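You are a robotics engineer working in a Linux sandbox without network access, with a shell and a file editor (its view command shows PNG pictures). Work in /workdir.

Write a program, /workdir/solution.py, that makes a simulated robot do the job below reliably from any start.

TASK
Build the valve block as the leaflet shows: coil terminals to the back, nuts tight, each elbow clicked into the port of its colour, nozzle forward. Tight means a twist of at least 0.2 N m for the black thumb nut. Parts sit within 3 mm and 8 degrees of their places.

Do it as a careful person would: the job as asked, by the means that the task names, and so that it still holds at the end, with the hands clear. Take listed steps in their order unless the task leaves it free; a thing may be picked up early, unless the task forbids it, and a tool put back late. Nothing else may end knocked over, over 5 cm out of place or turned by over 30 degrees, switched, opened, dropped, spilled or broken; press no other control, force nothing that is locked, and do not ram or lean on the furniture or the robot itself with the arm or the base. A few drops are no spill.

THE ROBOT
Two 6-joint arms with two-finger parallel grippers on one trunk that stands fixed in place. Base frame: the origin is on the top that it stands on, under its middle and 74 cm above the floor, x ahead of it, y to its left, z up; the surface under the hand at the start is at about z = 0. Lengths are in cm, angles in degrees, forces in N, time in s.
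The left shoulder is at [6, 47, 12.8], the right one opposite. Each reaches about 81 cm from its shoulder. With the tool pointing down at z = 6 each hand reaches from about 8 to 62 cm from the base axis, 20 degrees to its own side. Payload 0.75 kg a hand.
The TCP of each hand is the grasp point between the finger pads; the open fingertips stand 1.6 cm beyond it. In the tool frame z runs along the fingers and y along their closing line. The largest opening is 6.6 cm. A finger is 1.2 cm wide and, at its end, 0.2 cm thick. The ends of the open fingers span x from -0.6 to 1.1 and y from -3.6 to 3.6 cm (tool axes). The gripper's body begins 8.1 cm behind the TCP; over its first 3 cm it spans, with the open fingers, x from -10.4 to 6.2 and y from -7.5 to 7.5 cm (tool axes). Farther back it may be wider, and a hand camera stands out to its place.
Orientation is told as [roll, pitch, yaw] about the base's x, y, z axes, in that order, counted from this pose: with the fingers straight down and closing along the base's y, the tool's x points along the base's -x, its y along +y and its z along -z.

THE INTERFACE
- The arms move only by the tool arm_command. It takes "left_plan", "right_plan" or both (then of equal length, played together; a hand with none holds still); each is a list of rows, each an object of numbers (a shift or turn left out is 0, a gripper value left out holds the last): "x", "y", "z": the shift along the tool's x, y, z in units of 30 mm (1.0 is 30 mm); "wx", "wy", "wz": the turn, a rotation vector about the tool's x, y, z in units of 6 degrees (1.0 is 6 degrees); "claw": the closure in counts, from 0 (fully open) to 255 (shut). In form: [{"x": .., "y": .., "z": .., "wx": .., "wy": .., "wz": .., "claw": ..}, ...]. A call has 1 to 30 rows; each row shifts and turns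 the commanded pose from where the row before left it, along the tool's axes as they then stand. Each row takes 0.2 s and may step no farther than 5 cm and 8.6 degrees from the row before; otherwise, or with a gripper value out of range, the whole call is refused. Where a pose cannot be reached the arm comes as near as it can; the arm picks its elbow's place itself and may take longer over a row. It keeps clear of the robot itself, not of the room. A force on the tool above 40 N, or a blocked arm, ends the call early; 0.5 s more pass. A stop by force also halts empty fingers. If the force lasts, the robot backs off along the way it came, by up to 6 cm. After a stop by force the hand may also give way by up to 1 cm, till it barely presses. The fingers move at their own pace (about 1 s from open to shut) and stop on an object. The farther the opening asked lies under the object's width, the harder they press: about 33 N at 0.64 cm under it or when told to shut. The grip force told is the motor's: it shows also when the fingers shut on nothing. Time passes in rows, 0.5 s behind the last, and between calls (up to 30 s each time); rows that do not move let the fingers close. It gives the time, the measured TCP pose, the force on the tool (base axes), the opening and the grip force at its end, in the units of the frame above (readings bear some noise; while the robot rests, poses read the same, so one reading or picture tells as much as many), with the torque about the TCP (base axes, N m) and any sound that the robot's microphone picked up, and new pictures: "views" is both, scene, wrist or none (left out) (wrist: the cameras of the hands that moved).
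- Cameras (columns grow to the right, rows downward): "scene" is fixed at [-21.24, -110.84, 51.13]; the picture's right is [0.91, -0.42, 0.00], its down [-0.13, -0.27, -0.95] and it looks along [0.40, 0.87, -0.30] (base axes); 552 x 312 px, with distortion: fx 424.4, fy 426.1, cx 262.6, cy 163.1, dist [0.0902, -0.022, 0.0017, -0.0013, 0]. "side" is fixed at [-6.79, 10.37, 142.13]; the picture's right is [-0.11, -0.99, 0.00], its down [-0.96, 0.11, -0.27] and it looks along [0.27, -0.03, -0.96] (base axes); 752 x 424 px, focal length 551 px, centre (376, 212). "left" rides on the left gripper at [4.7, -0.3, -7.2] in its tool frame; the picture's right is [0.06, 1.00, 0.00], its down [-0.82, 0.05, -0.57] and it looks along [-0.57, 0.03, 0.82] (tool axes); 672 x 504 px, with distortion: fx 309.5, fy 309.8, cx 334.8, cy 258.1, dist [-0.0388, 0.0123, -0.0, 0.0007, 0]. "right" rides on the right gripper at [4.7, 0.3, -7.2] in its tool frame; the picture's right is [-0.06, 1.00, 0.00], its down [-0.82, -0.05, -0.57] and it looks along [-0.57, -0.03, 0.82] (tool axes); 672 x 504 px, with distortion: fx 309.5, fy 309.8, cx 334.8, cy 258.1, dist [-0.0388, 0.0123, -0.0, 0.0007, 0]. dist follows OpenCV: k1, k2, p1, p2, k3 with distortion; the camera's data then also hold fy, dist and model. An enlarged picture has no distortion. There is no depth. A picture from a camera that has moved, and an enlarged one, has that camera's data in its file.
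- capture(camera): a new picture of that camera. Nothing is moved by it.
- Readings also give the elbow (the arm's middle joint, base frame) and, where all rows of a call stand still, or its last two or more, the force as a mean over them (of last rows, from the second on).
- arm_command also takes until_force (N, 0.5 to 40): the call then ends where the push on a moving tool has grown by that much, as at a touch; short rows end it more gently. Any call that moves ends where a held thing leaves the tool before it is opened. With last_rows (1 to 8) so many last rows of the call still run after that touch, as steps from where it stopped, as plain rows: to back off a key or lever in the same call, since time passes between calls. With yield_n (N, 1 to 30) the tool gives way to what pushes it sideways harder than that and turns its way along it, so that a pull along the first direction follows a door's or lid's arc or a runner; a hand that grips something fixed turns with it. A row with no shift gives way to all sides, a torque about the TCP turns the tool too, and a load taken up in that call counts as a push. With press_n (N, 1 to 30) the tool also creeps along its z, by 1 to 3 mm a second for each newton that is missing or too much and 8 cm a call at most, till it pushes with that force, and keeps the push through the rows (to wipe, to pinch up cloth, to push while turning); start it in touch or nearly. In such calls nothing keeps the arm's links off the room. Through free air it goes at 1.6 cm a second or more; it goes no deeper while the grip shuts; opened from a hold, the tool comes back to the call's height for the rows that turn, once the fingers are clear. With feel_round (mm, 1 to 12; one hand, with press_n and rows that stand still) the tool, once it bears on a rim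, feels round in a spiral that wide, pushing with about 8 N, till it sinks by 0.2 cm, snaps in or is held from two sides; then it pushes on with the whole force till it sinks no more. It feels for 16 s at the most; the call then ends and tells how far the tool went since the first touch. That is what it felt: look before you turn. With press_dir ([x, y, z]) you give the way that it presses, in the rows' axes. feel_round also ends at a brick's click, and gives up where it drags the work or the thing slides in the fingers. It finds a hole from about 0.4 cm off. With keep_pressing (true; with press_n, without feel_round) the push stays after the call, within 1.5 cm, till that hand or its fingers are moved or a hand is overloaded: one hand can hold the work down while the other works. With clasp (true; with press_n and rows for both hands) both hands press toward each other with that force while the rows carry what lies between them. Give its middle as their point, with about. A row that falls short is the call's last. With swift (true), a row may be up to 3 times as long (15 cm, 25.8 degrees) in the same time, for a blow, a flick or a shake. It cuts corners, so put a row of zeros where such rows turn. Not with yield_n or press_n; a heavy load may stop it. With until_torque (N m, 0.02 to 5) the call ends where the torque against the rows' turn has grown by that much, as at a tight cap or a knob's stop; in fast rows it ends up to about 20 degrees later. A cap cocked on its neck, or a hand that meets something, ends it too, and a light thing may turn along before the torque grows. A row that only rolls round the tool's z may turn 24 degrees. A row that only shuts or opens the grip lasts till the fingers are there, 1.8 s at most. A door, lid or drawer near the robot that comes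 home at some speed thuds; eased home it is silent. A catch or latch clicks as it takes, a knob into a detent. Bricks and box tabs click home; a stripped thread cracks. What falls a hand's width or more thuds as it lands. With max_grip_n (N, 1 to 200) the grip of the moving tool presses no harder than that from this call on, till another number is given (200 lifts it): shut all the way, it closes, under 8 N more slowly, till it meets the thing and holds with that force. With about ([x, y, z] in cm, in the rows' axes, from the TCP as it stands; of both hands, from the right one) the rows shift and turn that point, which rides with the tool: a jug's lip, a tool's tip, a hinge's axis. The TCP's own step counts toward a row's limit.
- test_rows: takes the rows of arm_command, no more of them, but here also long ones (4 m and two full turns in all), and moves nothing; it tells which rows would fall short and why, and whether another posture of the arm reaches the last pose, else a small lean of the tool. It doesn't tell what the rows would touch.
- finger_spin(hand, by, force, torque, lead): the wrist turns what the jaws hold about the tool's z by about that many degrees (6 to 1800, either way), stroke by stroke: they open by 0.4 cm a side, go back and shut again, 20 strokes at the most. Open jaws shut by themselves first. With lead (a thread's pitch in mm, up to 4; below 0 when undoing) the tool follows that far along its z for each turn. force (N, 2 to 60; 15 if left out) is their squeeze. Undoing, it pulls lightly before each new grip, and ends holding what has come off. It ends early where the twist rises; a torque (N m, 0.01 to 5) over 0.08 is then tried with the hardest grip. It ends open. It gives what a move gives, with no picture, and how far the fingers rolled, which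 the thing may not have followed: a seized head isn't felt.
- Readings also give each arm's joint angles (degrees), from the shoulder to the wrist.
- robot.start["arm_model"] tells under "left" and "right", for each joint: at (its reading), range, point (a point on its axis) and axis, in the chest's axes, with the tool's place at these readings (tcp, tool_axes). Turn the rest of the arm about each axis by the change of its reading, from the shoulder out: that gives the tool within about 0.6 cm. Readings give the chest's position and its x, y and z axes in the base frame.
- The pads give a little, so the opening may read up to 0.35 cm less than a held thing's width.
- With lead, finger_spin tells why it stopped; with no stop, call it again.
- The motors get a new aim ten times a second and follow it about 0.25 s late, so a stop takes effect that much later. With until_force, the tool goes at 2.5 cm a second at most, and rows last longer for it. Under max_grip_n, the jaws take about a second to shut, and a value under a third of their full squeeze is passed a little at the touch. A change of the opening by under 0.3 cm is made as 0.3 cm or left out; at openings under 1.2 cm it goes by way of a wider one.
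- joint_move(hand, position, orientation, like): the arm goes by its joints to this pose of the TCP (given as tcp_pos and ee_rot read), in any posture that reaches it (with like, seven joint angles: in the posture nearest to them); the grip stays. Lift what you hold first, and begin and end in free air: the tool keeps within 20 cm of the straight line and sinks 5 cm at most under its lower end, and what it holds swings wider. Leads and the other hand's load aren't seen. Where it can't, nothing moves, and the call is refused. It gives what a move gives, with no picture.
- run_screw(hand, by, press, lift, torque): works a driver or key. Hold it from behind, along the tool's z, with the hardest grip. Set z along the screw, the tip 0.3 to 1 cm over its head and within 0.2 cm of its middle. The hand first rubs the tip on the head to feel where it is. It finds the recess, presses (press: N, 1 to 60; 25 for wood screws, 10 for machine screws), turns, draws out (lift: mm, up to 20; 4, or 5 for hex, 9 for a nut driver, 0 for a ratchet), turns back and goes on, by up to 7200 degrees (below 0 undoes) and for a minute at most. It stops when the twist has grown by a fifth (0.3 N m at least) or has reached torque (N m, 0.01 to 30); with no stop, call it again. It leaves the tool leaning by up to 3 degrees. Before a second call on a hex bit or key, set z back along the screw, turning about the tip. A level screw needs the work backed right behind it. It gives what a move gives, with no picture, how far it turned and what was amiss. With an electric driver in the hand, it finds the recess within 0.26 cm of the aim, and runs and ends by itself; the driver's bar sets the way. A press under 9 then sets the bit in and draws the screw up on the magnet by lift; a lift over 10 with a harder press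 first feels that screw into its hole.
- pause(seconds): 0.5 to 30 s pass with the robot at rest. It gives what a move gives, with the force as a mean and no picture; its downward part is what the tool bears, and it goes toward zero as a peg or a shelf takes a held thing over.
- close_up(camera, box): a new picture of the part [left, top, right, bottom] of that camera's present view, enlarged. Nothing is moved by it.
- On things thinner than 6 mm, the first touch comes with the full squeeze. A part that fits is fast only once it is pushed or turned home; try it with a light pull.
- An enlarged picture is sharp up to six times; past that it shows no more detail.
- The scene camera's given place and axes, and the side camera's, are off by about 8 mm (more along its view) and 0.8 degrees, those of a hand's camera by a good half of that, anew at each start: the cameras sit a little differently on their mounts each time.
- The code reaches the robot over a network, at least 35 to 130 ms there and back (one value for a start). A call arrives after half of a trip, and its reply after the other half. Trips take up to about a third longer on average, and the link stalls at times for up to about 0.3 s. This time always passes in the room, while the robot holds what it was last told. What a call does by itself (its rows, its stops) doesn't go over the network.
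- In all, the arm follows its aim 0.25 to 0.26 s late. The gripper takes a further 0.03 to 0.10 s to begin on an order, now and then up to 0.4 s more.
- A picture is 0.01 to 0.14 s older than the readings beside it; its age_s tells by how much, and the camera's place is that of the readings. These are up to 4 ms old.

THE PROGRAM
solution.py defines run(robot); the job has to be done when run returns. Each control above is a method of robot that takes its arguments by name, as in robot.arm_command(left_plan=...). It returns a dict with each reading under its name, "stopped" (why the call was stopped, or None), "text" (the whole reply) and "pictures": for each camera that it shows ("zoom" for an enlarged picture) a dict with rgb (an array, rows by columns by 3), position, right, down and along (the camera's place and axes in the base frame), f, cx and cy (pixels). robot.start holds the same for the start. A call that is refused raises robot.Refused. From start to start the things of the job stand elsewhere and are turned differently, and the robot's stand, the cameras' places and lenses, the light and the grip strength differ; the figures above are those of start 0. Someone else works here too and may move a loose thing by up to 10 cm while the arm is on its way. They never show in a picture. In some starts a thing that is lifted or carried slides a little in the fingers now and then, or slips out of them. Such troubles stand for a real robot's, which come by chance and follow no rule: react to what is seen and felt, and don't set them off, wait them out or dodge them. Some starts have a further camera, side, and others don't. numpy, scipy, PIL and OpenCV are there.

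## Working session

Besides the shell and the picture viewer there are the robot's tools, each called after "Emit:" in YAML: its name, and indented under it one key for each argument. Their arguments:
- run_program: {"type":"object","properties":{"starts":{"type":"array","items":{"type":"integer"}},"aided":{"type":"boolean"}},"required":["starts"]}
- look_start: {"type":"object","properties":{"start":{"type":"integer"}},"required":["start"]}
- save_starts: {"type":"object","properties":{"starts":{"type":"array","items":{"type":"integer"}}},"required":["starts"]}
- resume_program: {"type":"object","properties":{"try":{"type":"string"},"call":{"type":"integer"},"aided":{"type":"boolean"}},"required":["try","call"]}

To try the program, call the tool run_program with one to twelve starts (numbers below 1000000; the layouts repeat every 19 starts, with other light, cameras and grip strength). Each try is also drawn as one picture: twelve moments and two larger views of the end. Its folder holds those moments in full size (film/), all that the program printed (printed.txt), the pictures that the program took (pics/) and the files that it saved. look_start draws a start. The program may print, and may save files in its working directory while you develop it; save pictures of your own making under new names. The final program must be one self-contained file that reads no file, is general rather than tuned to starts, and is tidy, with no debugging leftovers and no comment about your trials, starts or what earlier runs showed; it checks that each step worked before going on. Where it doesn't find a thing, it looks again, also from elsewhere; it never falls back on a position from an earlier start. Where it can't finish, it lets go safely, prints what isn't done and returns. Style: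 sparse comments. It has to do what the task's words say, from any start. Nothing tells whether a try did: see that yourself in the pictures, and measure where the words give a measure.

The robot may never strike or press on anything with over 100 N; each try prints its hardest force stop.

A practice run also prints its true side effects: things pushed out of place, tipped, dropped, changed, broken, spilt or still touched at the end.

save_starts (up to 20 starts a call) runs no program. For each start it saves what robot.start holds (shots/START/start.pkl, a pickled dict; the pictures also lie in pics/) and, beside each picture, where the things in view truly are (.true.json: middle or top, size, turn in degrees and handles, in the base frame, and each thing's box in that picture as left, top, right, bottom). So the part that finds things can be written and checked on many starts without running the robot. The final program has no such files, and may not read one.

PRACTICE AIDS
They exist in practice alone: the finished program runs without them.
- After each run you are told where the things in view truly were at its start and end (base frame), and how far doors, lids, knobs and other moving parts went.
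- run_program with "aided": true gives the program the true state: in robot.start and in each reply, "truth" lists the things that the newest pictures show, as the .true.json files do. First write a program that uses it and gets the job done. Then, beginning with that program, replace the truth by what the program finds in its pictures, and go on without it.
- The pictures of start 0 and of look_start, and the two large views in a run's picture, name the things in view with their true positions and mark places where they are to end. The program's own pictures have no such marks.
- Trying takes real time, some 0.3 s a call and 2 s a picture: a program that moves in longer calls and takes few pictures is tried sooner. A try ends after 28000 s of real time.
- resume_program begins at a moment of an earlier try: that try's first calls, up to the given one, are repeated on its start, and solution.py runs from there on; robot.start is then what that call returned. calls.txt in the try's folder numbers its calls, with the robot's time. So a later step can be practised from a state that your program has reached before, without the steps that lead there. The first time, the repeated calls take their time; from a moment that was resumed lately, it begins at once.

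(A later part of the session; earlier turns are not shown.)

```bash
cd /workdir/dev; cat f_bench.py g_plan.py
```

```text
class Thing:
    """A part on the bench. If a hand put it there, `left` tells the place and the pose that it was let go in."""

    def __init__(self, kind, pose, score=1.0, guesses=(), left=None):
        self.kind, self.pose, self.score, self.guesses = kind, pose, score, list(guesses)
        self.left, self.sure = left, left is not None

    @property
    def middle(self):
        return at(self.pose, self.kind.middle)

    def covers(self, point):
        rim = cv2.convexHull(np.float32(at(self.pose, self.kind.points)[:, :2]))
        return cv2.pointPolygonTest(rim, (float(point[0]), float(point[1])), True) > -0.3


class Bench:
    """What stands where: the fixed things, the loose parts and the parts that are built in."""

    def __init__(self, shoulders):
        self.shoulders, self.loose, self.built, self.tumbled = shoulders, [], [], False
        self.fixed, self.racks, self.boxes, self.first_views = [], [], [], []
        self.block = self.ports = self.shape = self.mat = self.hidden = None

    def find_block(self, rings):
        for four in itertools.combinations(sorted(rings, key=lambda ring: -ring[1][1]), 4):
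            colours, P = zip(*four)
            steps = np.diff(P, axis=0)
            if len(set(colours)) == 4 and np.abs(norm(steps) - 4).max() < 0.6 and np.ptp(steps, axis=0).max() < 0.5:
                R = rz(heading(steps.sum(0)) + 90)
                self.block = frame(np.mean(P, 0) - R @ (PORT_X, 0, TOP), R)
                self.ports, self.shape = colours, block_shape(colours)
        return self.block is not None

    def sight_block(self, view):
        """Notes how the block lies before the camera, for the arm's calibration."""
        ports = {colour: (PORT_X, y, TOP) for colour, y in zip(self.ports, ROW) if colour != 'yellow'}
        rings = [(ports[colour], view.pixels(p)) for colour, p in find_rings(view)
                 if colour in ports and norm(at(self.block, ports[colour]) - p) < 5]
        if len(rings) > 1:
            (P, uv), spread = zip(*rings), np.array([3, 3, 1, 2, 2, 5])
            pose = self.block @ twist(least_squares(
                lambda d: np.r_[(view.pixels(at(self.block @ twist(d), P)) - uv).ravel(), d / spread], np.zeros(6)).x)
            fit = Fit([view], self.shape, pose, spread, 0.5, pose)
            if fit.score > 0.4:
                sureness = weighting(fit.info[:6, :6] / 4, [0.03] * 3 + [0.1] * 3)
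                view.arm.sightings.append((view.q, inv(view.pose) @ fit.pose, sureness))

    def chart(self, views):
        """Finds the leaflet and the racks. Whatever else hides a wide piece of the mat counts as a box."""
        self.fixed = [(self.block, BLOCK_BULK + POSTS + self.shape.solids), (np.eye(4), MAST)]
        self.fixed += [(frame(p * (1, 1, 0)), FEET) for p in self.shoulders]
        for view in views:
            view.label()
        bare = share(views, 'mat', 0) > 0.05
        self.fixed.append((find_tent(bare, self.block), TENT))
        self.boxes, self.racks = [], []
        free = self.ground().height(1, GRID) < 0.5
        small, large = (cv2.getStructuringElement(cv2.MORPH_ELLIPSE, (n, n)) for n in (33, 61))
        hidden = cv2.dilate(cv2.morphologyEx(np.uint8(~bare & free), cv2.MORPH_OPEN, small), np.ones((9, 9)))
        hidden = cv2.morphologyEx(hidden, cv2.MORPH_CLOSE, large)
        within = (np.abs(GRID - self.block[:2, 3]) < (34, 56)).all(-1) & (GRID[..., 0] > -8)
        self.mat, self.hidden = free & within & (hidden == 0), hidden.copy()
        hidden[:int((12 - CORNER[0]) / CELL)] = 0
        rims = cv2.findContours(hidden, cv2.RETR_EXTERNAL, cv2.CHAIN_APPROX_SIMPLE)[0]
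        self.boxes = [(CORNER + CELL * rim[:, 0, ::-1], 10) for rim in rims]
        self.screen(views)
        fits = [[Fit(nearest(views, rack.middle), shape, rack.pose, [0.5, 0.5, 0.1, 0.1, 0.1, 3], 0.6)
                 for shape in (ELBOW_RACK, PLUNGER_RACK)] for rack in self.search(views, [RACK], [])[:2]]
        fits.sort(key=lambda pair: pair[1].score - pair[0].score)
        self.racks = [pair[i].pose for i, pair in enumerate(fits)]
        for T, end in itertools.product(self.racks, (-9, 9)):  # a rack's bolts look like plungers
            self.mat &= norm(GRID - at(T, (0, end, 0))[:2]) > 1.3

    def ground(self, without=None, floor=0.0):
        groups = self.fixed + [(T, RACK_BULK) for T in self.racks]
        groups += [(thing.pose, thing.kind.shape.solids) for thing in self.loose + self.built if thing is not without]
        return Ground(self.boxes + [outline for group in groups for outline in outlines(*group)], floor)

    def screen(self, views):
        groups = self.fixed + [(thing.pose, thing.kind.shape.solids) for thing in self.built]
        for view in views:
            view.label([(T, solid) for T, solids in groups for solid in solids])
            for z in np.arange(0, 10, 1.5):
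                back = np.linalg.inv(view.homography((*CORNER, z), CELL))
                hidden = cv2.warpPerspective(self.hidden, back, view.size, flags=EXACT, borderValue=int(z == 0))
                view.labels[hidden > 0] = 0

    def bare(self, ground, spot, radius):
        disc = loop((*spot, 0), np.linspace(0, radius, 5).repeat(16), 80)
        cells = np.int32((disc[:, :2] - CORNER) / CELL)
        return ground.height(0, disc).max() == 0 and self.mat[tuple(cells.T)].all()

    def place(self, x, y, z, depth, yaw=0, final=True, **options):
        return Place(self.block @ frame((x, y, z), rz(yaw)), (self.shape, self.block), depth, final=final, **options)

    def seats(self, kind):
        if kind is PLUNGER:
            return [self.place(TUBE_X, y, TOP + 1.4, 1.3, drop=1.3) for y in ROW]
        if kind is COIL:
            return [self.place(TUBE_X, y, TOP + 0.4, 2.3, drop=0.4) for y in ROW]
        if kind is BAR:
            return [self.place(TUBE_X, 0, 5.9, 2.5, drop=0.1, lean=25)]
        if kind is NUT:
            return [self.place(TUBE_X, y, NUT_START, 1, drop=0.7, lean=35) for y in STUDS]
        return [self.place(*self.port(kind), 1.4)]

    def vacancies(self, kind):
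        taken = [thing.pose[:2, 3] for thing in self.built if thing.kind is kind]
        return [seat for seat in self.seats(kind) if all(norm(seat.pose[:2, 3] - p) > 1 for p in taken)]

    def port(self, kind):
        return PORT_X, ROW[self.ports.index(kind.name.split()[0])], TOP

    def holes(self, kind):
        """Where an elbow can stand: in its rack or, if the arms share no other place, loosely in another port."""
        holes = [Place(frame(hole, rz(yaw)), (ELBOW_RACK, rack), 1.3, cost=2)
                 for rack in self.racks[:1] for hole in at(rack, HOLES) for yaw in range(0, 360, 30)]
        return holes + [self.place(PORT_X, y, TOP + 0.4, 1, yaw, False, cost=12) for y, colour in zip(ROW, self.ports)
                        if kind is not ELBOWS[colour] for yaw in (-60, -30, 0, 30, 60)]

    def search(self, views, kinds, known, region=True):
        """The things of these kinds that the pictures show, the surest first."""
        found = []
        for kind, look in [(kind, look) for kind in kinds for look in kind.looks[:1 + self.tumbled]]:
            evidence = share(views, look.patches[-1][1], look.height) * (self.mat & region)
            sharp, blunt = (cv2.GaussianBlur(evidence, (0, 0), k * look.spread / CELL) for k in (1, 3))
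            spots = [spot for spot in peaks(sharp - blunt, 0.05, look.radius)
                     if not any(thing.covers(spot) for thing in known)]
            for spot in spots[:2 * kind.count + 4]:
                options = match(look, spot, views, look.rests, 0.6 + look.spread * 0.6)
                for hole in at(self.racks[0], HOLES) if kind in ELBOWS.values() and self.racks else ():
                    if norm(hole[:2] - spot) < 2.5:
                        options += match(look, hole[:2], views, [(frame((0, 0, hole[2])), 0)], 0.4)
                if options:
                    options.sort(key=lambda option: -option[0])
                    found.append(Thing(kind, options[0][1], options[0][0], options))
        kept = []
        for thing in sorted(found, key=lambda thing: -thing.score):
            rivals = [other for other in known + kept if other.covers(thing.middle)]
            if not rivals and thing.score > 0.45:
                kept.append(thing)
            elif rivals and rivals[0].kind is thing.kind:
                rivals[0].guesses = sorted(rivals[0].guesses + thing.guesses, key=lambda guess: -guess[0])
        return kept

    def update(self, views, centre=(0, 0), radius=200):
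        """Brings the loose parts round a point up to date with the pictures."""
        self.screen(views)
        for view in views:
            racks = view.silhouette([(T, solid) for T in self.racks for solid in RACK_BULK])
            view.labels[racks & among(view.labels, 'dark wood')] = LABELS.index('mat')
        region = norm(GRID - centre[:2]) < radius + 2
        known = [thing for thing in self.loose if norm(thing.middle[:2] - centre[:2]) > radius
                 or not any(view.read(view.labels, at(thing.pose, thing.kind.points)).all() for view in views)]
        for kinds in [BAR], [COIL, NUT, *ELBOWS.values()], [PLUNGER]:
            known += self.search(views, kinds, known, region)
        self.loose = known

    def find_strays(self, views, kind):
        """Notes parts that lie on the block or against it: outlines that the first pictures did not show."""
        for view in views:
            view.screens += [(self.block, solid) for solid in self.shape.solids]
            view.screens += [(thing.pose, solid) for thing in self.built for solid in thing.kind.shape.solids]
            view.label()
        ground, found = self.ground(), []
        for y in -10, 0, 10:
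            spots = at(self.block, np.mgrid[-7:7:0.2, y - 5:y + 5:0.2, :1].reshape(3, -1).T)
            spots[:, 2] = ground.height(0, spots)
            for pose in match_edges(kind, spots[(spots[:, 2] < 0.5) | (spots[:, 2] > TOP - 0.5)], views)[:8]:
                fit = Fit(views, kind.shape, pose, [0.3, 0.3, 0.3, 8, 8, 8], 0.3)
                before = nearest(self.first_views, pose[:3, 3]) or views
                old = Fit(before, kind.shape, fit.pose, [0.1, 0.1, 0.1, 1, 1, 1], 0.15)
                found.append(((fit.score - old.score) * fit.count / (fit.count + 100), fit.pose))
        for score, pose in sorted(found, key=lambda pair: -pair[0]):
            thing = Thing(kind, pose, 1 + score)
            if score > 0.33 and not any(other.covers(thing.middle) for other in self.loose):
                note('stray', kind.name, score, at(inv(self.block), thing.middle), rotvec(pose[:3, :3]))
                thing.sure = True
                self.loose.append(thing)


# ---------------------------------------------------------------- choosing grasps

class Place:
    """A pose to let go of a part in. It lies `depth` down a hole or pin of the fixture, and then falls by `drop`."""

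    def __init__(self, pose, fixture=None, depth=0.0, drop=0.0, lean=52, cost=0.0, final=False, near=False):
        self.pose, self.fixture, self.depth, self.drop = pose, fixture, depth, drop
        self.lean, self.cost, self.final, self.near = lean, cost, final, near


def column(things, name):
    return np.array([getattr(thing, name) for thing in things])


class Plan:
    """The cheapest way for a part to one of its seats, put down for new grasps where that helps."""

    def __init__(self, arms, bench, thing, used, direct):
        self.arms, self.bench, self.thing, self.kind, self.used = arms, bench, thing, thing.kind, used
        self.ground, self.seats = bench.ground(thing), bench.vacancies(thing.kind)
        self.firm = [grasp for grasp in self.kind.grasps if grasp.lifts]
        self.consider(self.seats, self.firm)
        if self.cost > 7 and not direct:
            self.consider(self.seats + self.stops(), self.firm)
        if self.cost > 25 and not direct:
            shifts = list(self.shifts()) if self.kind is BAR else []
            self.consider(self.places + shifts, self.firm + list(self.slanting()))

    def slanting(self):
        """Grasps for a part that lies awkwardly: they lean sideways, and stay high enough to clear the mat."""
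        for grasp, slant in itertools.product(self.kind.grasps, (0, 6, -6, 12, -12)):
            H = self.thing.pose @ grasp.hand @ frame(PAD, rx(slant)) @ frame(-PAD)
            lift = max(0.05 - at(H, hand_points(grasp.width + 1)[0])[:, 2].min(), 0) if H[2, 2] < -0.6 else np.inf
            if lift < 0.45:
                cost = grasp.cost + abs(slant) / 3 + 5 * lift + 4 * grasp.lifts
                yield Grasp(self.kind, inv(self.thing.pose) @ raised(H, lift), grasp.width, cost, grasp.lifts, False)

    def shifts(self):
        """Places that the part can be dragged to, straight over bare mat."""
        start, middle = self.thing.pose, frame(self.thing.middle)
        for dx, dy, yaw in itertools.product(range(-8, 9, 4), range(-8, 9, 4), range(-40, 41, 20)):
            end = frame((dx, dy, 0)) @ middle @ frame(R=rz(yaw)) @ inv(middle) @ start
            if self.clear([between(start, end, t) for t in (0.2, 0.4, 0.6, 0.8)], 1) and self.clear([end], 2):
                yield Place(end, cost=4 + norm([dx, dy, yaw / 5]) / 4, near=True)

    def clear(self, poses, level):
        return all(self.ground.height(level, at(T, self.kind.skin)).max() == 0 for T in poses)

    def costs(self, places, grasps, leeway=0):
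        """For each arm, place, twin pose of the part and grasp: what it costs to work there."""
        if len(places) > 20:
            return np.hstack([self.costs(places[i:i + 20], grasps, leeway) for i in range(0, len(places), 20)])
        hands = (column(places, 'pose')[:, None] @ self.kind.twins)[:, :, None] @ column(grasps, 'hand')
        leans, finals, near, depths = (column(places, name)[:, None, None]
                                       for name in ('lean', 'final', 'near', 'depth'))
        unturned = np.arange(len(self.kind.twins))[:, None] == 0
        tilt = np.degrees(np.arccos(np.clip(-hands[..., 2, 2], -1, 1)))
        allowed = np.where(column(grasps, 'lifts'), column(grasps, 'square') | (depths == 0), near & unturned)
        allowed = allowed & (tilt < leans + leeway)
        openings = np.broadcast_to(column(grasps, 'width') + np.where(finals, 0.4, 1.0), tilt.shape)
        costs = np.full((len(self.arms),) + tilt.shape, np.inf)
        for opening in np.unique(openings[allowed]):
            chosen = allowed & (openings == opening)
            H = hands[chosen]
            cost = np.array([np.max([arm.strain(T) for T in (H, H @ BACK, raised(H, 2))], 0) for arm in self.arms])
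            for i in np.array_split(np.flatnonzero(np.isfinite(cost).any(0)), len(H) // 2000 + 1):
                cost[:, i] += np.maximum(self.ground.cramp(H[i], opening), self.ground.cramp(H[i] @ BACK, opening))
            costs[:, chosen] = cost + (tilt[chosen] / 25) ** 2
        return costs + finals * (1 + hands[..., 0, 0])

    def consider(self, places, grasps):
        takes = self.costs([Place(self.thing.pose, near=True)], grasps)[:, 0]
        firm, finals = column(grasps, 'square'), column(places, 'final')
        useful = firm | np.isfinite(takes).any((0, 1))
        self.places, self.choices = places, list(itertools.compress(grasps, useful))
        table = self.costs(places, self.choices).min(2) + column(self.choices, 'cost')
        tries = np.array([[[self.used.count((arm, grasp)) for grasp in self.choices]] for arm in self.arms])
        self.values = np.where(finals, column(places, 'cost'), np.inf)
        for _ in range(4):
            onward = (table + self.values[:, None]).min(1, keepdims=True) + 3 * tries
            self.values = np.where(finals, 0, (table + onward)[..., firm[useful]].min((0, 2))) + column(places, 'cost')
        self.totals = takes[..., useful] + onward

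    @property
    def cost(self):
        return self.totals.min()

    def stops(self, drop=0.0):
        """Bare spots of the mat, and holes, where the part can be put down on its way."""
        kind, spots = self.kind, []
        rests = [(rest, odd) for look in kind.looks[:1 + self.bench.tumbled] for rest, odd in look.rests[:3]]
        for spot in sorted(itertools.product(range(14, 46, 2), range(-36, 37, 2)), key=lambda p: abs(p[1])):
            if all(norm(np.subtract(spot, other)) > 7 for other in spots) and self.bench.bare(self.ground, spot, 3.5):
                spots.append(spot)
        stops = [Place(frame((*spot, drop), rz(yaw)) @ rest, drop=drop, cost=4 + 40 * odd)
                 for spot in spots for rest, odd in rests
                 for yaw in range(0, 360 // len(kind.twins) if rest[2, 2] > 0.9 else 360, 30)]
        stops = [stop for stop in stops if self.clear([stop.pose], 2)]
        if kind in ELBOWS.values():
            others = [thing.middle for thing in self.bench.loose + self.bench.built if thing is not self.thing]
            stops += [place for place in self.bench.holes(kind)
                      if all(norm(place.pose[:2, 3] - other[:2]) > 2.5 for other in others)]
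        return stops

    def grasps(self):
        """The best grasps, in turn: the arm, the part's twin pose and the grasp."""
        totals = self.totals.copy()
        for _ in range(40):
            a, t, g = best = np.unravel_index(np.argmin(totals), totals.shape)
            if np.isfinite(totals[best]):
                totals[best] = np.inf
                yield self.arms[a], self.thing.pose @ self.kind.twins[t], self.choices[g]
        raise Trouble('no grasp brings the %s to its seat' % self.kind.name)

    def destinations(self, arm, seats=True):
        """The best places for the part as it lies in the hand, in turn, and its pose at each."""
        for drop in None, 0, 0.6, 1.2:
            if drop is not None:
                self.consider(self.seats + self.stops(drop), self.firm)
            costs = self.costs(self.places, [arm.load], 8)[self.arms.index(arm), ..., 0]
            costs += self.values[:, None].clip(max=99)
            costs[column(self.places, 'final') & (not seats)] = np.inf
            for _ in range(8):
                i, t = best = np.unravel_index(np.argmin(costs), costs.shape)
                if np.isfinite(costs[best]):
                    costs[best] = np.inf
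                    yield self.places[i], self.places[i].pose @ self.kind.twins[t]
        raise Trouble('there is nowhere to put the %s' % self.kind.name)
```

View /tmp/a.png

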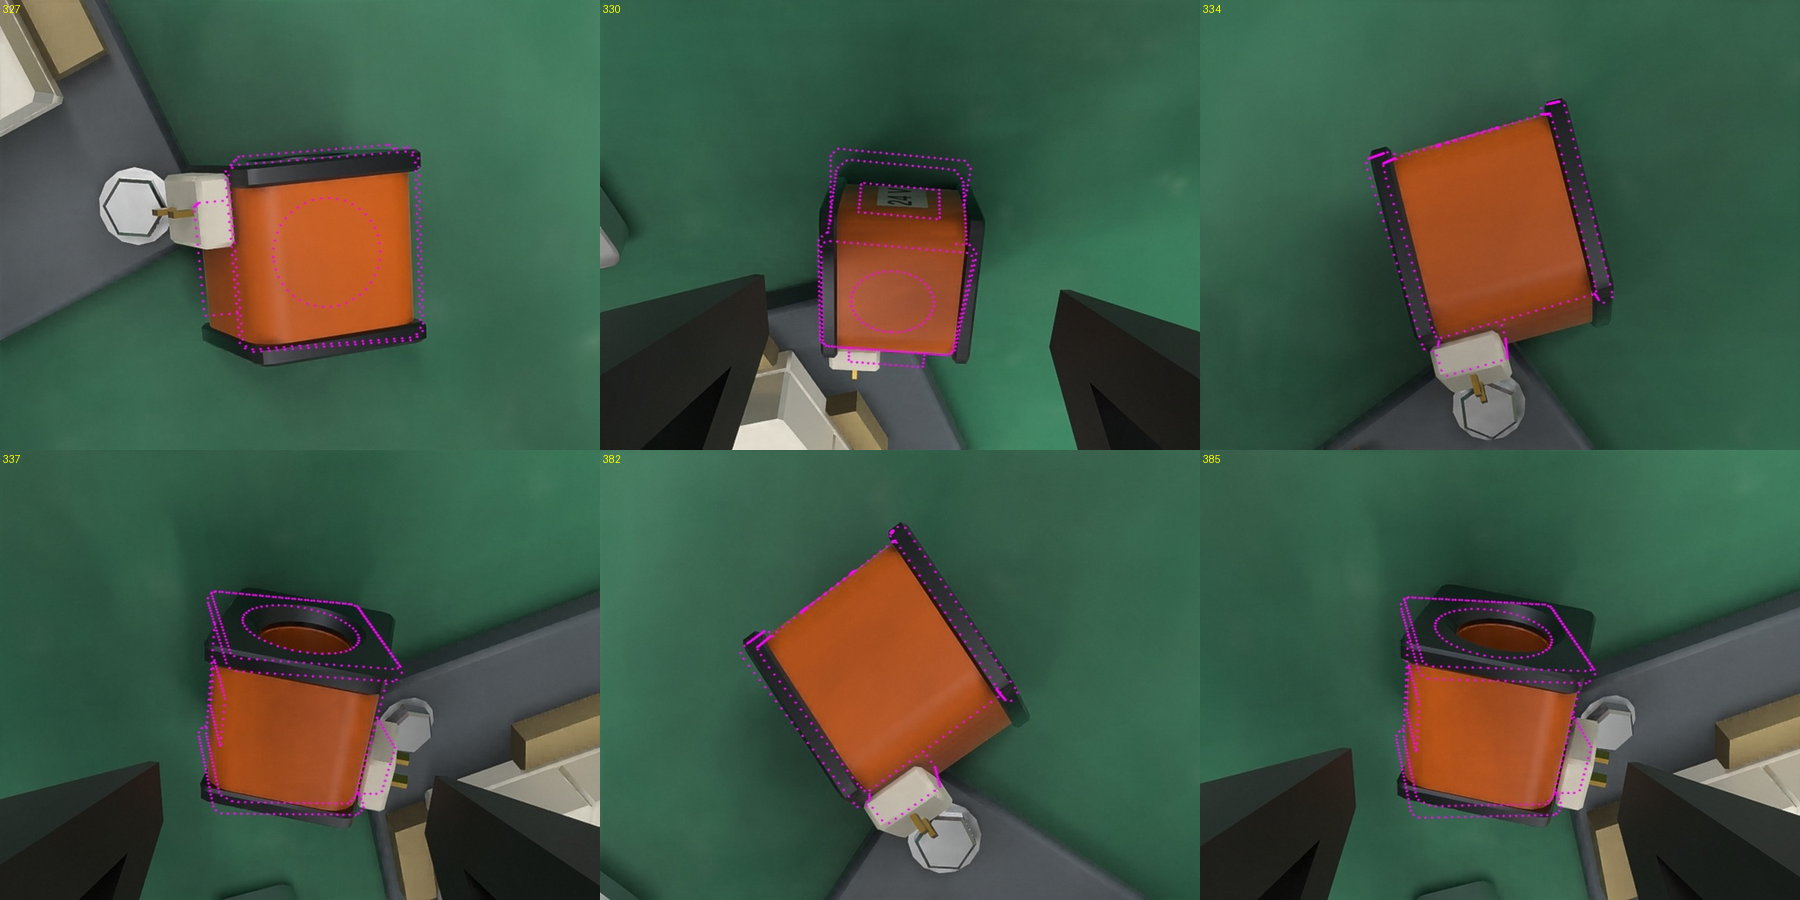

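```bash
cd /workdir/dev; cat c_view.py c2_find.py; cat t53.py; cat off.py
```

```text
# ---------------------------------------------------------------- pictures

# Colours as logarithms of red and of blue over green, once the mat's has been brought to its own.
PALETTE = [('mat', -0.57, -0.25), ('mat', -0.76, -0.29), ('mat', -0.38, -0.16), ('dark', 0, 0), ('dark', -0.08, 0.05),
           ('wood', 0.14, -0.3), ('red', 0.55, -0.05), ('red', 1, -0.1), ('orange', 0.6, -0.75), ('orange', 0.95, -0.7),
           ('yellow', 0.2, -1.35), ('yellow', 0.1, -0.9), ('green', -0.85, -0.48), ('green', -0.58, -0.48),
           ('blue', -0.5, 0.45)]
LABELS = 'unseen', 'mat', 'dark', 'grey', 'light', 'wood', 'orange', *COLOURS


def colour_table():
    grid = np.stack(np.meshgrid(*[np.arange(-2, 2, 0.025)] * 2, indexing='ij'), -1)
    nearest = np.argmin([norm(grid - entry[1:]) for entry in PALETTE], 0)
    return np.array([LABELS.index(entry[0]) for entry in PALETTE], np.uint8)[nearest]


COLOUR_TABLE = colour_table()
EXACT = cv2.INTER_NEAREST | cv2.WARP_INVERSE_MAP


def among(labels, names):
    return np.isin(np.arange(len(LABELS)), [LABELS.index(name) for name in names.split()])[labels]


class View:
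    """An undistorted picture, with the camera's pose and the solids that stand in its way."""

    def __init__(self, picture):
        rgb, self.f, self.centre = picture['rgb'], picture['f'], np.array([picture['cx'], picture['cy']])
        if 'dist' in picture:
            lens = [np.array([[self.f, 0, picture['cx']], [0, fy, picture['cy']], [0, 0, 1]])
                    for fy in (picture['fy'], self.f)]
            rgb = cv2.undistort(rgb, lens[0], np.array(picture['dist']), None, lens[1])
        self.rgb = cv2.GaussianBlur(rgb.astype(np.float32), (0, 0), 0.7)
        self.size, self.pose, self.screens = np.array(rgb.shape[1::-1]), camera_pose(picture), []
        self.raw = rgb  #D
        logs = np.log(self.rgb + 6)
        self.chroma = logs[..., ::2] - logs[..., 1:2]

    @property
    def eye(self):
        return self.pose[:3, 3]

    def pixels(self, P):
        P = at(inv(self.pose), P)
        return P[..., :2] / np.maximum(P[..., 2:], 1e-3) * self.f + self.centre

    def on_plane(self, uv, z):
        uv = (np.asarray(uv, float) - self.centre) / self.f
        ray = np.concatenate([uv, np.ones_like(uv[..., :1])], -1) @ self.pose[:3, :3].T
        return self.eye + ray * ((z - self.eye[2]) / np.minimum(ray[..., 2:], -1e-3))

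    def read(self, image, P, *layer):
        u, v = np.moveaxis(np.clip(self.pixels(P) + 0.5, 0, self.size - 1).astype(int), -1, 0)
        return image[(v, u, *layer)]

    def shows(self, P, border=3):
        uv = self.pixels(P)
        seen = ((uv > border) & (uv < self.size - 1 - border)).all(-1)
        for T, solid in self.screens:
            seen[seen] = ~solid.hides(at(inv(T), self.eye), at(inv(T), P[seen]), 0.03)
        return seen

    def ignore(self, P):
        """Leaves out what lies in line with these points."""
        self.screens.append((np.eye(4), Solid(np.vstack([self.eye + k * (P - self.eye) for k in (0.1, 0.2)]))))

    def label(self, screens=()):
        """Names the colour of each pixel; hidden ones and those seen at a glancing angle stay unseen."""
        chroma, green = self.chroma[::4, ::4], self.rgb[::4, ::4, 1]
        mat = (chroma[..., 0] < -0.3) & (np.abs(chroma[..., 1] + 0.24) < 0.2) & (green > 40)
        cast, light = (np.median(chroma[mat], 0) - PALETTE[0][1:], np.median(green[mat])) if mat.any() else (0, 130)
        i = np.clip((self.chroma - cast + 2) * 40 + 0.5, 0, 159).astype(int)
        self.labels = COLOUR_TABLE[i[..., 0], i[..., 1]]
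        self.labels += among(self.labels, 'dark') * np.uint8(np.digitize(self.rgb[..., 1] / light, (0.68, 0.9)))
        u, v = np.meshgrid(*[(np.arange(n, dtype=np.float32) - c) / self.f for n, c in zip(self.size, self.centre)])
        up = self.pose[2]
        self.labels[(u * up[0] + v * up[1] + up[2] > -0.4 * np.sqrt(u * u + v * v + 1)) | ~self.rgb.any(2)] = 0
        self.labels[self.silhouette(self.screens + list(screens))] = 0
        self.labels[[0, -1]] = self.labels[:, [0, -1]] = 0

    def silhouette(self, solids):
        mask = np.zeros(self.labels.shape, np.uint8)
        for T, solid in solids:
            P = at(inv(self.pose) @ T, solid.points)
            front, back = P[P[:, 2] > 0.5], P[P[:, 2] <= 0.5, None]
            if len(front):
                cuts = front + (back - front) * (front[:, 2:] - 0.5) / (front - back)[..., 2:]
                P = np.vstack([front, cuts.reshape(-1, 3)])
                cv2.fillConvexPoly(mask, cv2.convexHull(np.int32(P[:, :2] / P[:, 2:] * self.f + self.centre)), 1)
        return cv2.dilate(mask, np.ones((5, 5))) > 0

    def homography(self, corner, cell):
        """From a level grid, with x down the rows and y along them, to the picture."""
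        lens = np.array([[self.f, 0, self.centre[0]], [0, self.f, self.centre[1]], [0, 0, 1]])
        grid = np.array([[0, cell, corner[0]], [cell, 0, corner[1]], [0, 0, corner[2]], [0, 0, 1]])
        return lens @ inv(self.pose)[:3] @ grid

    def flat(self, corner, cell, size):
        return cv2.warpPerspective(self.labels, self.homography(corner, cell), size[::-1], flags=EXACT)

    def find_edges(self, P, D, ink, reach):
        """For points on an edge: the best step in colour across it, within so many pixels."""
        uv = self.pixels(P)
        t = self.pixels(P + 0.01 * D) - uv
        t /= norm(t)[:, None] + 1e-12
        n = t[:, ::-1] * (-1, 1)
        s = np.arange(-int(reach) - 2, int(reach) + 2.1, 0.5)
        line = (uv[:, None] + s[:, None] * n[:, None]).astype(np.float32)
        colour = sum(cv2.remap(self.rgb, line + np.float32(k * t[:, None]), None, cv2.INTER_LINEAR,
                               borderMode=cv2.BORDER_REPLICATE) for k in (-1, 0, 1)) / 3
        step, s = norm(colour[:, 3:-1] - colour[:, 1:-3]), s[3:-3]
        change = np.log((colour[:, :-6] + 15) / (colour[:, 6:] + 15))
        match = np.where(ink.any(1)[:, None], np.einsum('nsc,nc->ns', change, ink), norm(change))
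        match *= (step[:, 1:-1] >= step[:, :-2]) & (step[:, 1:-1] >= step[:, 2:])
        i, k = np.argmax(match.clip(max=0.6) * np.exp(-(s / reach) ** 2), 1), np.arange(len(P))
        a, b, c = step[k, i], step[k, i + 1], step[k, i + 2]
        shift = s[i] + 0.25 * np.clip((a - c) / (a - 2 * b + c - 1e-9), -1, 1)
        return uv + shift[:, None] * n, n, np.clip((match[k, i] - 0.03) / 0.12, 0, 1)


def camera_pose(picture):
    axes = np.c_[picture['right'], picture['down'], picture['along']]
    return frame(picture['position'], Rotation.from_matrix(axes).as_matrix())


class Fit:
    """A shape's pose drawn onto the edges in pictures. It may move about the pivot by about `spread`.

    A small thing's size in the picture says little about its distance, so a seventh number takes that up."""

    def __init__(self, views, shape, pose, spread, reach, pivot=None):
        pivot = frame(pose[:3, 3]) if pivot is None else pivot
        self.pose, self.score, self.count, self.info, self.moved = pose, 0.0, 0, np.zeros((7, 7)), np.zeros(7)
        points = at(pose, shape.edges(at(inv(pose), views[0].eye))[0])
        if len(points) < 6:
            return
        self.ray = points.mean(0) - views[0].eye
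        spread = np.r_[spread, 0.025 / norm(np.cross(points - points.mean(0), self.ray / norm(self.ray))).mean()]
        local, prior, d = inv(pivot) @ pose, np.diag(1 / np.square(spread)), np.zeros(7)
        for share in (1, 1, 0.7, 0.5, 0.3, 0.2, 0.1, 0):
            matches = []
            for view in views:
                T = frame(d[6] * self.ray) @ self.pose
                P, D, ink = shape.edges(at(inv(T), view.eye))
                seen = view.shows(at(T, P))
                if seen.sum() > 5:
                    P, D = P[seen], D[seen] @ T[:3, :3].T
                    scale = view.f / norm(at(T, P.mean(0)) - view.eye)
                    span = max(2.0, 0.04 * scale, share * reach * scale)
                    blur = max(0.8, 0.022 * scale)
                    matches.append((view, P, span, *view.find_edges(at(T, P), D, ink[seen], span)))
            if not matches:
                return
            for _ in range(3):
                J, error, weight, span = np.hsplit(np.vstack([self.rows(pivot, d, *m) for m in matches]), (7, 8, 9))
                trust = weight / (1 + (error / (0.25 * span)) ** 2) * (2 / span) ** 0.5
                self.info = J.T @ (J * trust)
                A = np.linalg.cholesky(self.info + prior)
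                b = np.linalg.solve(A, self.info @ d - (J.T @ (trust * error))[:, 0])
                d = lsq_linear(A.T, b, np.outer((-2.5, 2.5), spread), 'bvls').x
                self.pose = pivot @ twist(d) @ local
        self.count, self.score, self.moved = len(error), np.mean(weight / (1 + (error / blur) ** 4)), d

    def rows(self, pivot, d, view, P, span, found, normal, weight):
        X = at(self.pose, P)
        uv = view.pixels(X + d[6] * self.ray)
        slope = np.c_[normal * view.f, -((uv - view.centre) * normal).sum(1)] / at(inv(view.pose), X)[:, 2:]
        slope = slope @ view.pose[:3, :3].T
        shift = slope @ pivot[:3, :3]
        spin = np.radians(np.cross(at(inv(pivot), X) - d[:3], shift))
        return np.c_[shift, spin, slope @ self.ray, ((uv - found) * normal).sum(1), weight, np.full(len(P), span)]


def weighting(info, floor):
    """The matrix that scales a pose's misfit by how sure the fit was; it is never surer than `floor`."""
    return np.linalg.cholesky(np.linalg.inv(np.linalg.inv(info + 1e-3 * np.eye(6)) + np.diag(np.square(floor)))).T


def plugged(view, mouth):
    """Whether a plunger's even grey top fills the mouth of a brass tube."""
    disc = loop(mouth, np.linspace(0.05, 0.3, 4).repeat(8))
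    green, chroma = view.read(view.rgb, disc)[:, 1], view.read(view.chroma, disc)
    return view.shows(disc).mean() > 0.9 and norm(chroma).mean() < 0.4 and green.std() < 0.25 * green.mean()


def find_rings(view):
    """The colours and centres of what looks like the ring round a port."""
    vivid = (norm(view.chroma) > 0.3) & (view.rgb.max(2) > 50)
    _, _, stats, centres = cv2.connectedComponentsWithStats(vivid.astype(np.uint8))
    rings = []
    for p in view.on_plane(centres[stats[:, 4] > 40], TOP):
        band, rim = loop(p, 0.8), loop(p, 1.35)
        if view.shows(band).all() and view.read(vivid, band).mean() > 0.8 and view.read(vivid, rim).mean() < 0.2:
            hue = heading(np.median(view.read(view.chroma, band), 0))
            rings.append((COLOURS[np.argmin(np.abs(wrap(hue - np.array([-5, -80, -155, 125]))))], p))
    return rings


# ---------------------------------------------------------------- finding things

CORNER, CELL, SIZE = np.array([-15.0, -65.0]), 0.2, (475, 650)
GRID = CORNER + CELL * np.moveaxis(np.indices(SIZE), 0, -1)


def share(views, names, z):
    """For each cell of the bench: which share of the pictures shows these colours at this height."""
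    flats = np.array([view.flat((*CORNER, z), CELL, SIZE) for view in views])
    return (among(flats, names).sum(0) / ((flats > 0).sum(0) + 0.2)).astype(np.float32)


def peaks(image, least, apart):
    n = 2 * int(apart / CELL) + 1
    cells = np.argwhere((image >= cv2.dilate(image, np.ones((n, n)))) & (image > least))
    kept = []
    for cell in sorted(cells, key=lambda cell: -image[tuple(cell)]):
        if all(norm(cell - other) * CELL > apart for other in kept):
            kept.append(cell)
    return [CORNER + CELL * cell for cell in kept]


def find_tent(bare, block):
    """The middle of the leaflet's front edge: where the bare mat ends behind the block."""
    stencil = np.pad(np.full((40, 210), -1, np.float32), ((8, 0), (8, 8)), constant_values=2)
    options = []
    for yaw in np.arange(-21, 21.1, 1.5):
        T = block @ frame(R=rz(yaw)) @ frame((5, -50, 0))
        warp = np.c_[T[1::-1, 1::-1], (T[1::-1, 3] - CORNER[::-1]) / CELL]
        turned = cv2.warpAffine(bare.astype(np.float32), warp, (500, 130), flags=cv2.WARP_INVERSE_MAP, borderValue=0.5)
        _, score, _, (j, i) = cv2.minMaxLoc(cv2.matchTemplate(turned, stencil, cv2.TM_CCORR))
        options.append((score, T @ frame(((i + 8) * CELL, (j + 113) * CELL, 0))))
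    return max(options, key=lambda option: option[0])[1]


def nearest(views, point, count=3):
    seeing = [view for view in views if view.shows(point[None])[0]]
    return sorted(seeing, key=lambda view: norm(view.eye - point) ** 2 / view.eye[2])[:count]


def match(look, spot, views, rests, roam):
    """The poses near a spot, best first, in which the part's colours fit the pictures."""
    centre, cell = np.r_[spot, at(rests[0][0], look.points)[:, 2].max() - 0.4], np.clip(look.radius / 18, 0.08, 0.22)
    half, slide = int((look.radius + 0.7) / cell), int(roam / cell)
    paints = sorted({names for _, names in look.patches})
    sheets = []
    for view in nearest(views, centre, None):
        labels = view.flat(centre - np.array([1, 1, 0]) * (half + slide) * cell, cell, (2 * (half + slide) + 1,) * 2)
        if labels[half + slide, half + slide] and len(sheets) < 3:
            layers = [among(labels, names) for names in paints + [look.patches[-1][1]]]
            sheets.append((view.eye, np.float32(layers + [labels > 0])))
    found = []
    for (rest, odd), yaw in itertools.product(rests, look.turns) if sheets else ():
        T = frame((*spot, 0), rz(yaw)) @ rest
        patches = [at(T, P) for P, _ in look.patches]
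        total = weight = 0
        for eye, layers in sheets:
            canvas = np.zeros((2 * half + 1,) * 2, np.uint8)
            for i in np.argsort([-norm(P.mean(0) - eye) for P in patches]):
                P = eye + (patches[i] - eye) * (centre[2] - eye[2]) / (patches[i][:, 2:] - eye[2])
                rim = cv2.convexHull(np.int32(((P - centre)[:, 1::-1] / cell + half) * 16))
                cv2.fillConvexPoly(canvas, rim, paints.index(look.patches[i][1]) + 1, shift=4)
            outside = cv2.distanceTransform(np.uint8(canvas == 0), cv2.DIST_L2, 3) * cell
            masks = [(canvas == i + 1) * bool(names) for i, names in enumerate(paints)]
            masks += [(outside > 0.15) & (outside < 0.8), np.any(masks, 0)]
            *hits, stray, seen = (cv2.matchTemplate(layer, np.float32(mask), cv2.TM_CCORR)
                                  for layer, mask in zip(layers, masks))
            part = seen / (masks[-1].sum() + 1)
            overlap = part * sum(hits) / (0.6 * seen + 0.4 * masks[-1].sum() + 2 * stray + 1)
            total += overlap + 2 * cv2.dilate(overlap, np.ones((5, 5)))
            weight += part + 2 * cv2.dilate(part, np.ones((5, 5)))
        _, score, _, (j, i) = cv2.minMaxLoc(total / (weight + 0.03))
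        found.append((score - odd, frame(((i - slide) * cell, (j - slide) * cell, 0)) @ T))
    return sorted(found, key=lambda pair: -pair[0])


def edge_maps(view):
    """For eight directions: how clearly an edge runs that way near each pixel."""
    logs = np.log(view.rgb + 15)
    slopes = np.stack([cv2.Sobel(logs, -1, *order, scale=1 / 8) for order in ((1, 0), (0, 1))], -1)
    slope = np.take_along_axis(slopes, norm(slopes).argmax(2)[..., None, None], 2)[:, :, 0]
    strength, angle = np.clip(norm(slope) / 0.04 - 0.2, 0, 1), np.radians(heading(slope))
    maps = [cv2.dilate(np.float32(strength * np.sin(angle - k * np.pi / 8) ** 8), np.ones((3, 3))) for k in range(8)]
    return cv2.GaussianBlur(np.dstack(maps), (0, 0), 1)


def match_edges(kind, spots, views):
    """The poses on these spots, best first, in which the part's outline fits the pictures."""
    maps, centre, found = [edge_maps(view) for view in views], spots.mean(0), []
    poses = [frame(R=rz(yaw)) @ rest for look in kind.looks for rest, _ in look.rests for yaw in look.turns]
    if kind in ELBOWS.values():
        poses += list(frame((0, 0, -kind.points[:, 2].min()), rz(np.arange(0, 360, 15))))
    for T in poses:
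        total = count = 0
        for view, image in zip(views, maps):
            P, D, _ = kind.shape.edges(at(inv(T), view.eye - centre))
            P, ahead = (at(T, X[::len(P) // 60 + 1]) for X in (P, P + 0.01 * D))
            way = np.int32(np.round(heading(view.pixels(centre + ahead) - view.pixels(centre + P)) / 22.5)) % 8
            seen = view.read(view.labels, spots[:, None] + P) > 0
            total += (view.read(image, spots[:, None] + P, way) * seen).mean(1)
            count += seen.mean(1)
        score = total / (count + 0.5)
        found.append((score.max(), frame(spots[score.argmax()]) @ T))
    return [pose for _, pose in sorted(found, key=lambda pair: -pair[0])]
from off import *
import numpy as np, re
np.set_printoptions(precision=2, suppress=True, linewidth=200)
exec(code(*ALL))
out = []
for d in sorted(sum([glob.glob('/workdir/runs/%s*' % r) for r in sys.argv[1:]], [])):
    ns = [int(l.split()[1]) for l in open(d + '/spy.txt') if ' inspect coil ' in l]
    if not ns: continue
    for n, v in views(globals(), os.path.basename(d), max(ns), set(ns)).items():
        T = v.fits[0]; sp = [0.5, 0.5, 0.1, 0.3, 0.3, 10]
        a = Fit([v], COIL.shape, T, sp, 0.4); b = Fit([v], COIL.shape, T @ frame((0, 0, 2.8), rx(180)), sp, 0.4)
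        out.append((a.score - b.score, os.path.basename(d), n, a.score, b.score, T[2, 2], COIL.whiteness(v, a.pose), COIL.whiteness(v, b.pose)))
out.sort()
for o in out[:14]: print('%.2f %s %d %.2f %.2f up %.1f  %.2f %.2f' % o)
print(len(out), np.percentile([o[0] for o in out], [5, 25, 50, 75]))
"""Offline helpers: load the code and recorded data."""
import glob, json, pickle, sys, os, time
def code(*extra):
    src = ''.join(open('/workdir/dev/' + f).read() for f in ('a_geo.py b_shape.py b2_things.py c_view.py d_arm.py d2_ground.py'.split() + list(extra) + ['dbg.py']))
    open('/tmp/joined.py', 'w').write(src)
    return compile(src, '/tmp/joined.py', 'exec')
def folder(s):
    return '/workdir/runs/%03d_start%d/' % (14 if s == 0 else 15 if s < 10 else 16, s)
def truth(s):
    T = {}
    for f in glob.glob('/workdir/shots/%d/pics/*.true.json' % s):
        for t in json.load(open(f))['things']:
            T[(t['name'], tuple(t['centre']))] = t
    return [T[k] for k in sorted(T)]
class Fake:
    def __init__(self, s):
        self.start = pickle.load(open(folder(s) + 'spy.pkl', 'rb'))[2]
def logs(s):
    return pickle.load(open(folder(s) + 'log.pkl', 'rb'))
def note(*a): print('  #', *a)
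def world(G, s, tags=('survey', 'cal', 'fingers')):
    C = pickle.load(open('/workdir/dev/cal.pkl', 'rb'))[s]
    job = G['Job'](Fake(s)); job.block = C['block']; job.ports = G['COLOURS']; arms = {a.side: a for a in job.arms}; job.views = []
    for a in job.arms: a.errors, a.tip = C['errors'][a.side]
    for l in logs(s):
        if l['tag'] in tags:
            v = G['View'](l['pic']); v.q, v.opening, v.arm, v.tag = l['q'], l['opening'], arms[l['side']], l['tag']; job.views.append(v.arm.register(v))
    return job
def views(G, run, upto=9999, only=None):
    f = open(sorted(glob.glob('/workdir/runs/%s*' % run.rstrip('/')))[0] + '/views.pkl', 'rb'); out = {}
    while True:
        try: l = pickle.load(f)
        except EOFError: return out
        if l["n"] > upto: return out
        if only is not None and l['n'] not in only: continue
        if 'fits' in l: out[l['n']].fits = l['fits']; continue
        import cv2
        T = l['pose']; v = G['View'](dict(rgb=cv2.imdecode(l['jpg'], 1), f=l['f'], cx=l['centre'][0], cy=l['centre'][1], position=T[:3, 3], right=T[:3, 0], down=T[:3, 1], along=T[:3, 2]))
        v.hand, v.opening, v.q, v.side = l['hand'], l['opening'], l['q'], l['side']
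        v.screens = [(v.hand, s) for s in G['fingers'](v.opening) + G['finger_roots'](v.opening)]; out[l['n']] = v
def checkpoint_job(G, path):
    K = {k.name: k for k in [G['PLUNGER'], G['COIL'], G['BAR'], G['NUT'], G['RACK'], *G['ELBOWS'].values()]}
    class U(pickle.Unpickler):
        def persistent_load(s, i): return None if i in ('robot', 'ground', 'reply') else G[i[1:]] if i[0] == '.' else K[i]
    return U(open(path, 'rb')).load()
def survey(G, run, upto=None):
    """The job of a run after its survey, and the views of that survey."""
    d = sorted(glob.glob('/workdir/runs/%s*' % run.rstrip('/')))[0]
    n = min(int(os.path.basename(p)[2:-4]) for p in glob.glob(d + '/cp*.pkl'))
    job = checkpoint_job(G, d + '/cp%d.pkl' % n); arms = {a.side: a for a in job.arms}
    V = [v for k, v in views(G, run, n).items() if k <= n]
    for v in V: v.arm = arms[v.side]; v.arm.register(v)
    return job, V
ALL = ('c2_find.py', 'f_bench.py', 'g_plan.py', 'h_job.py')
```

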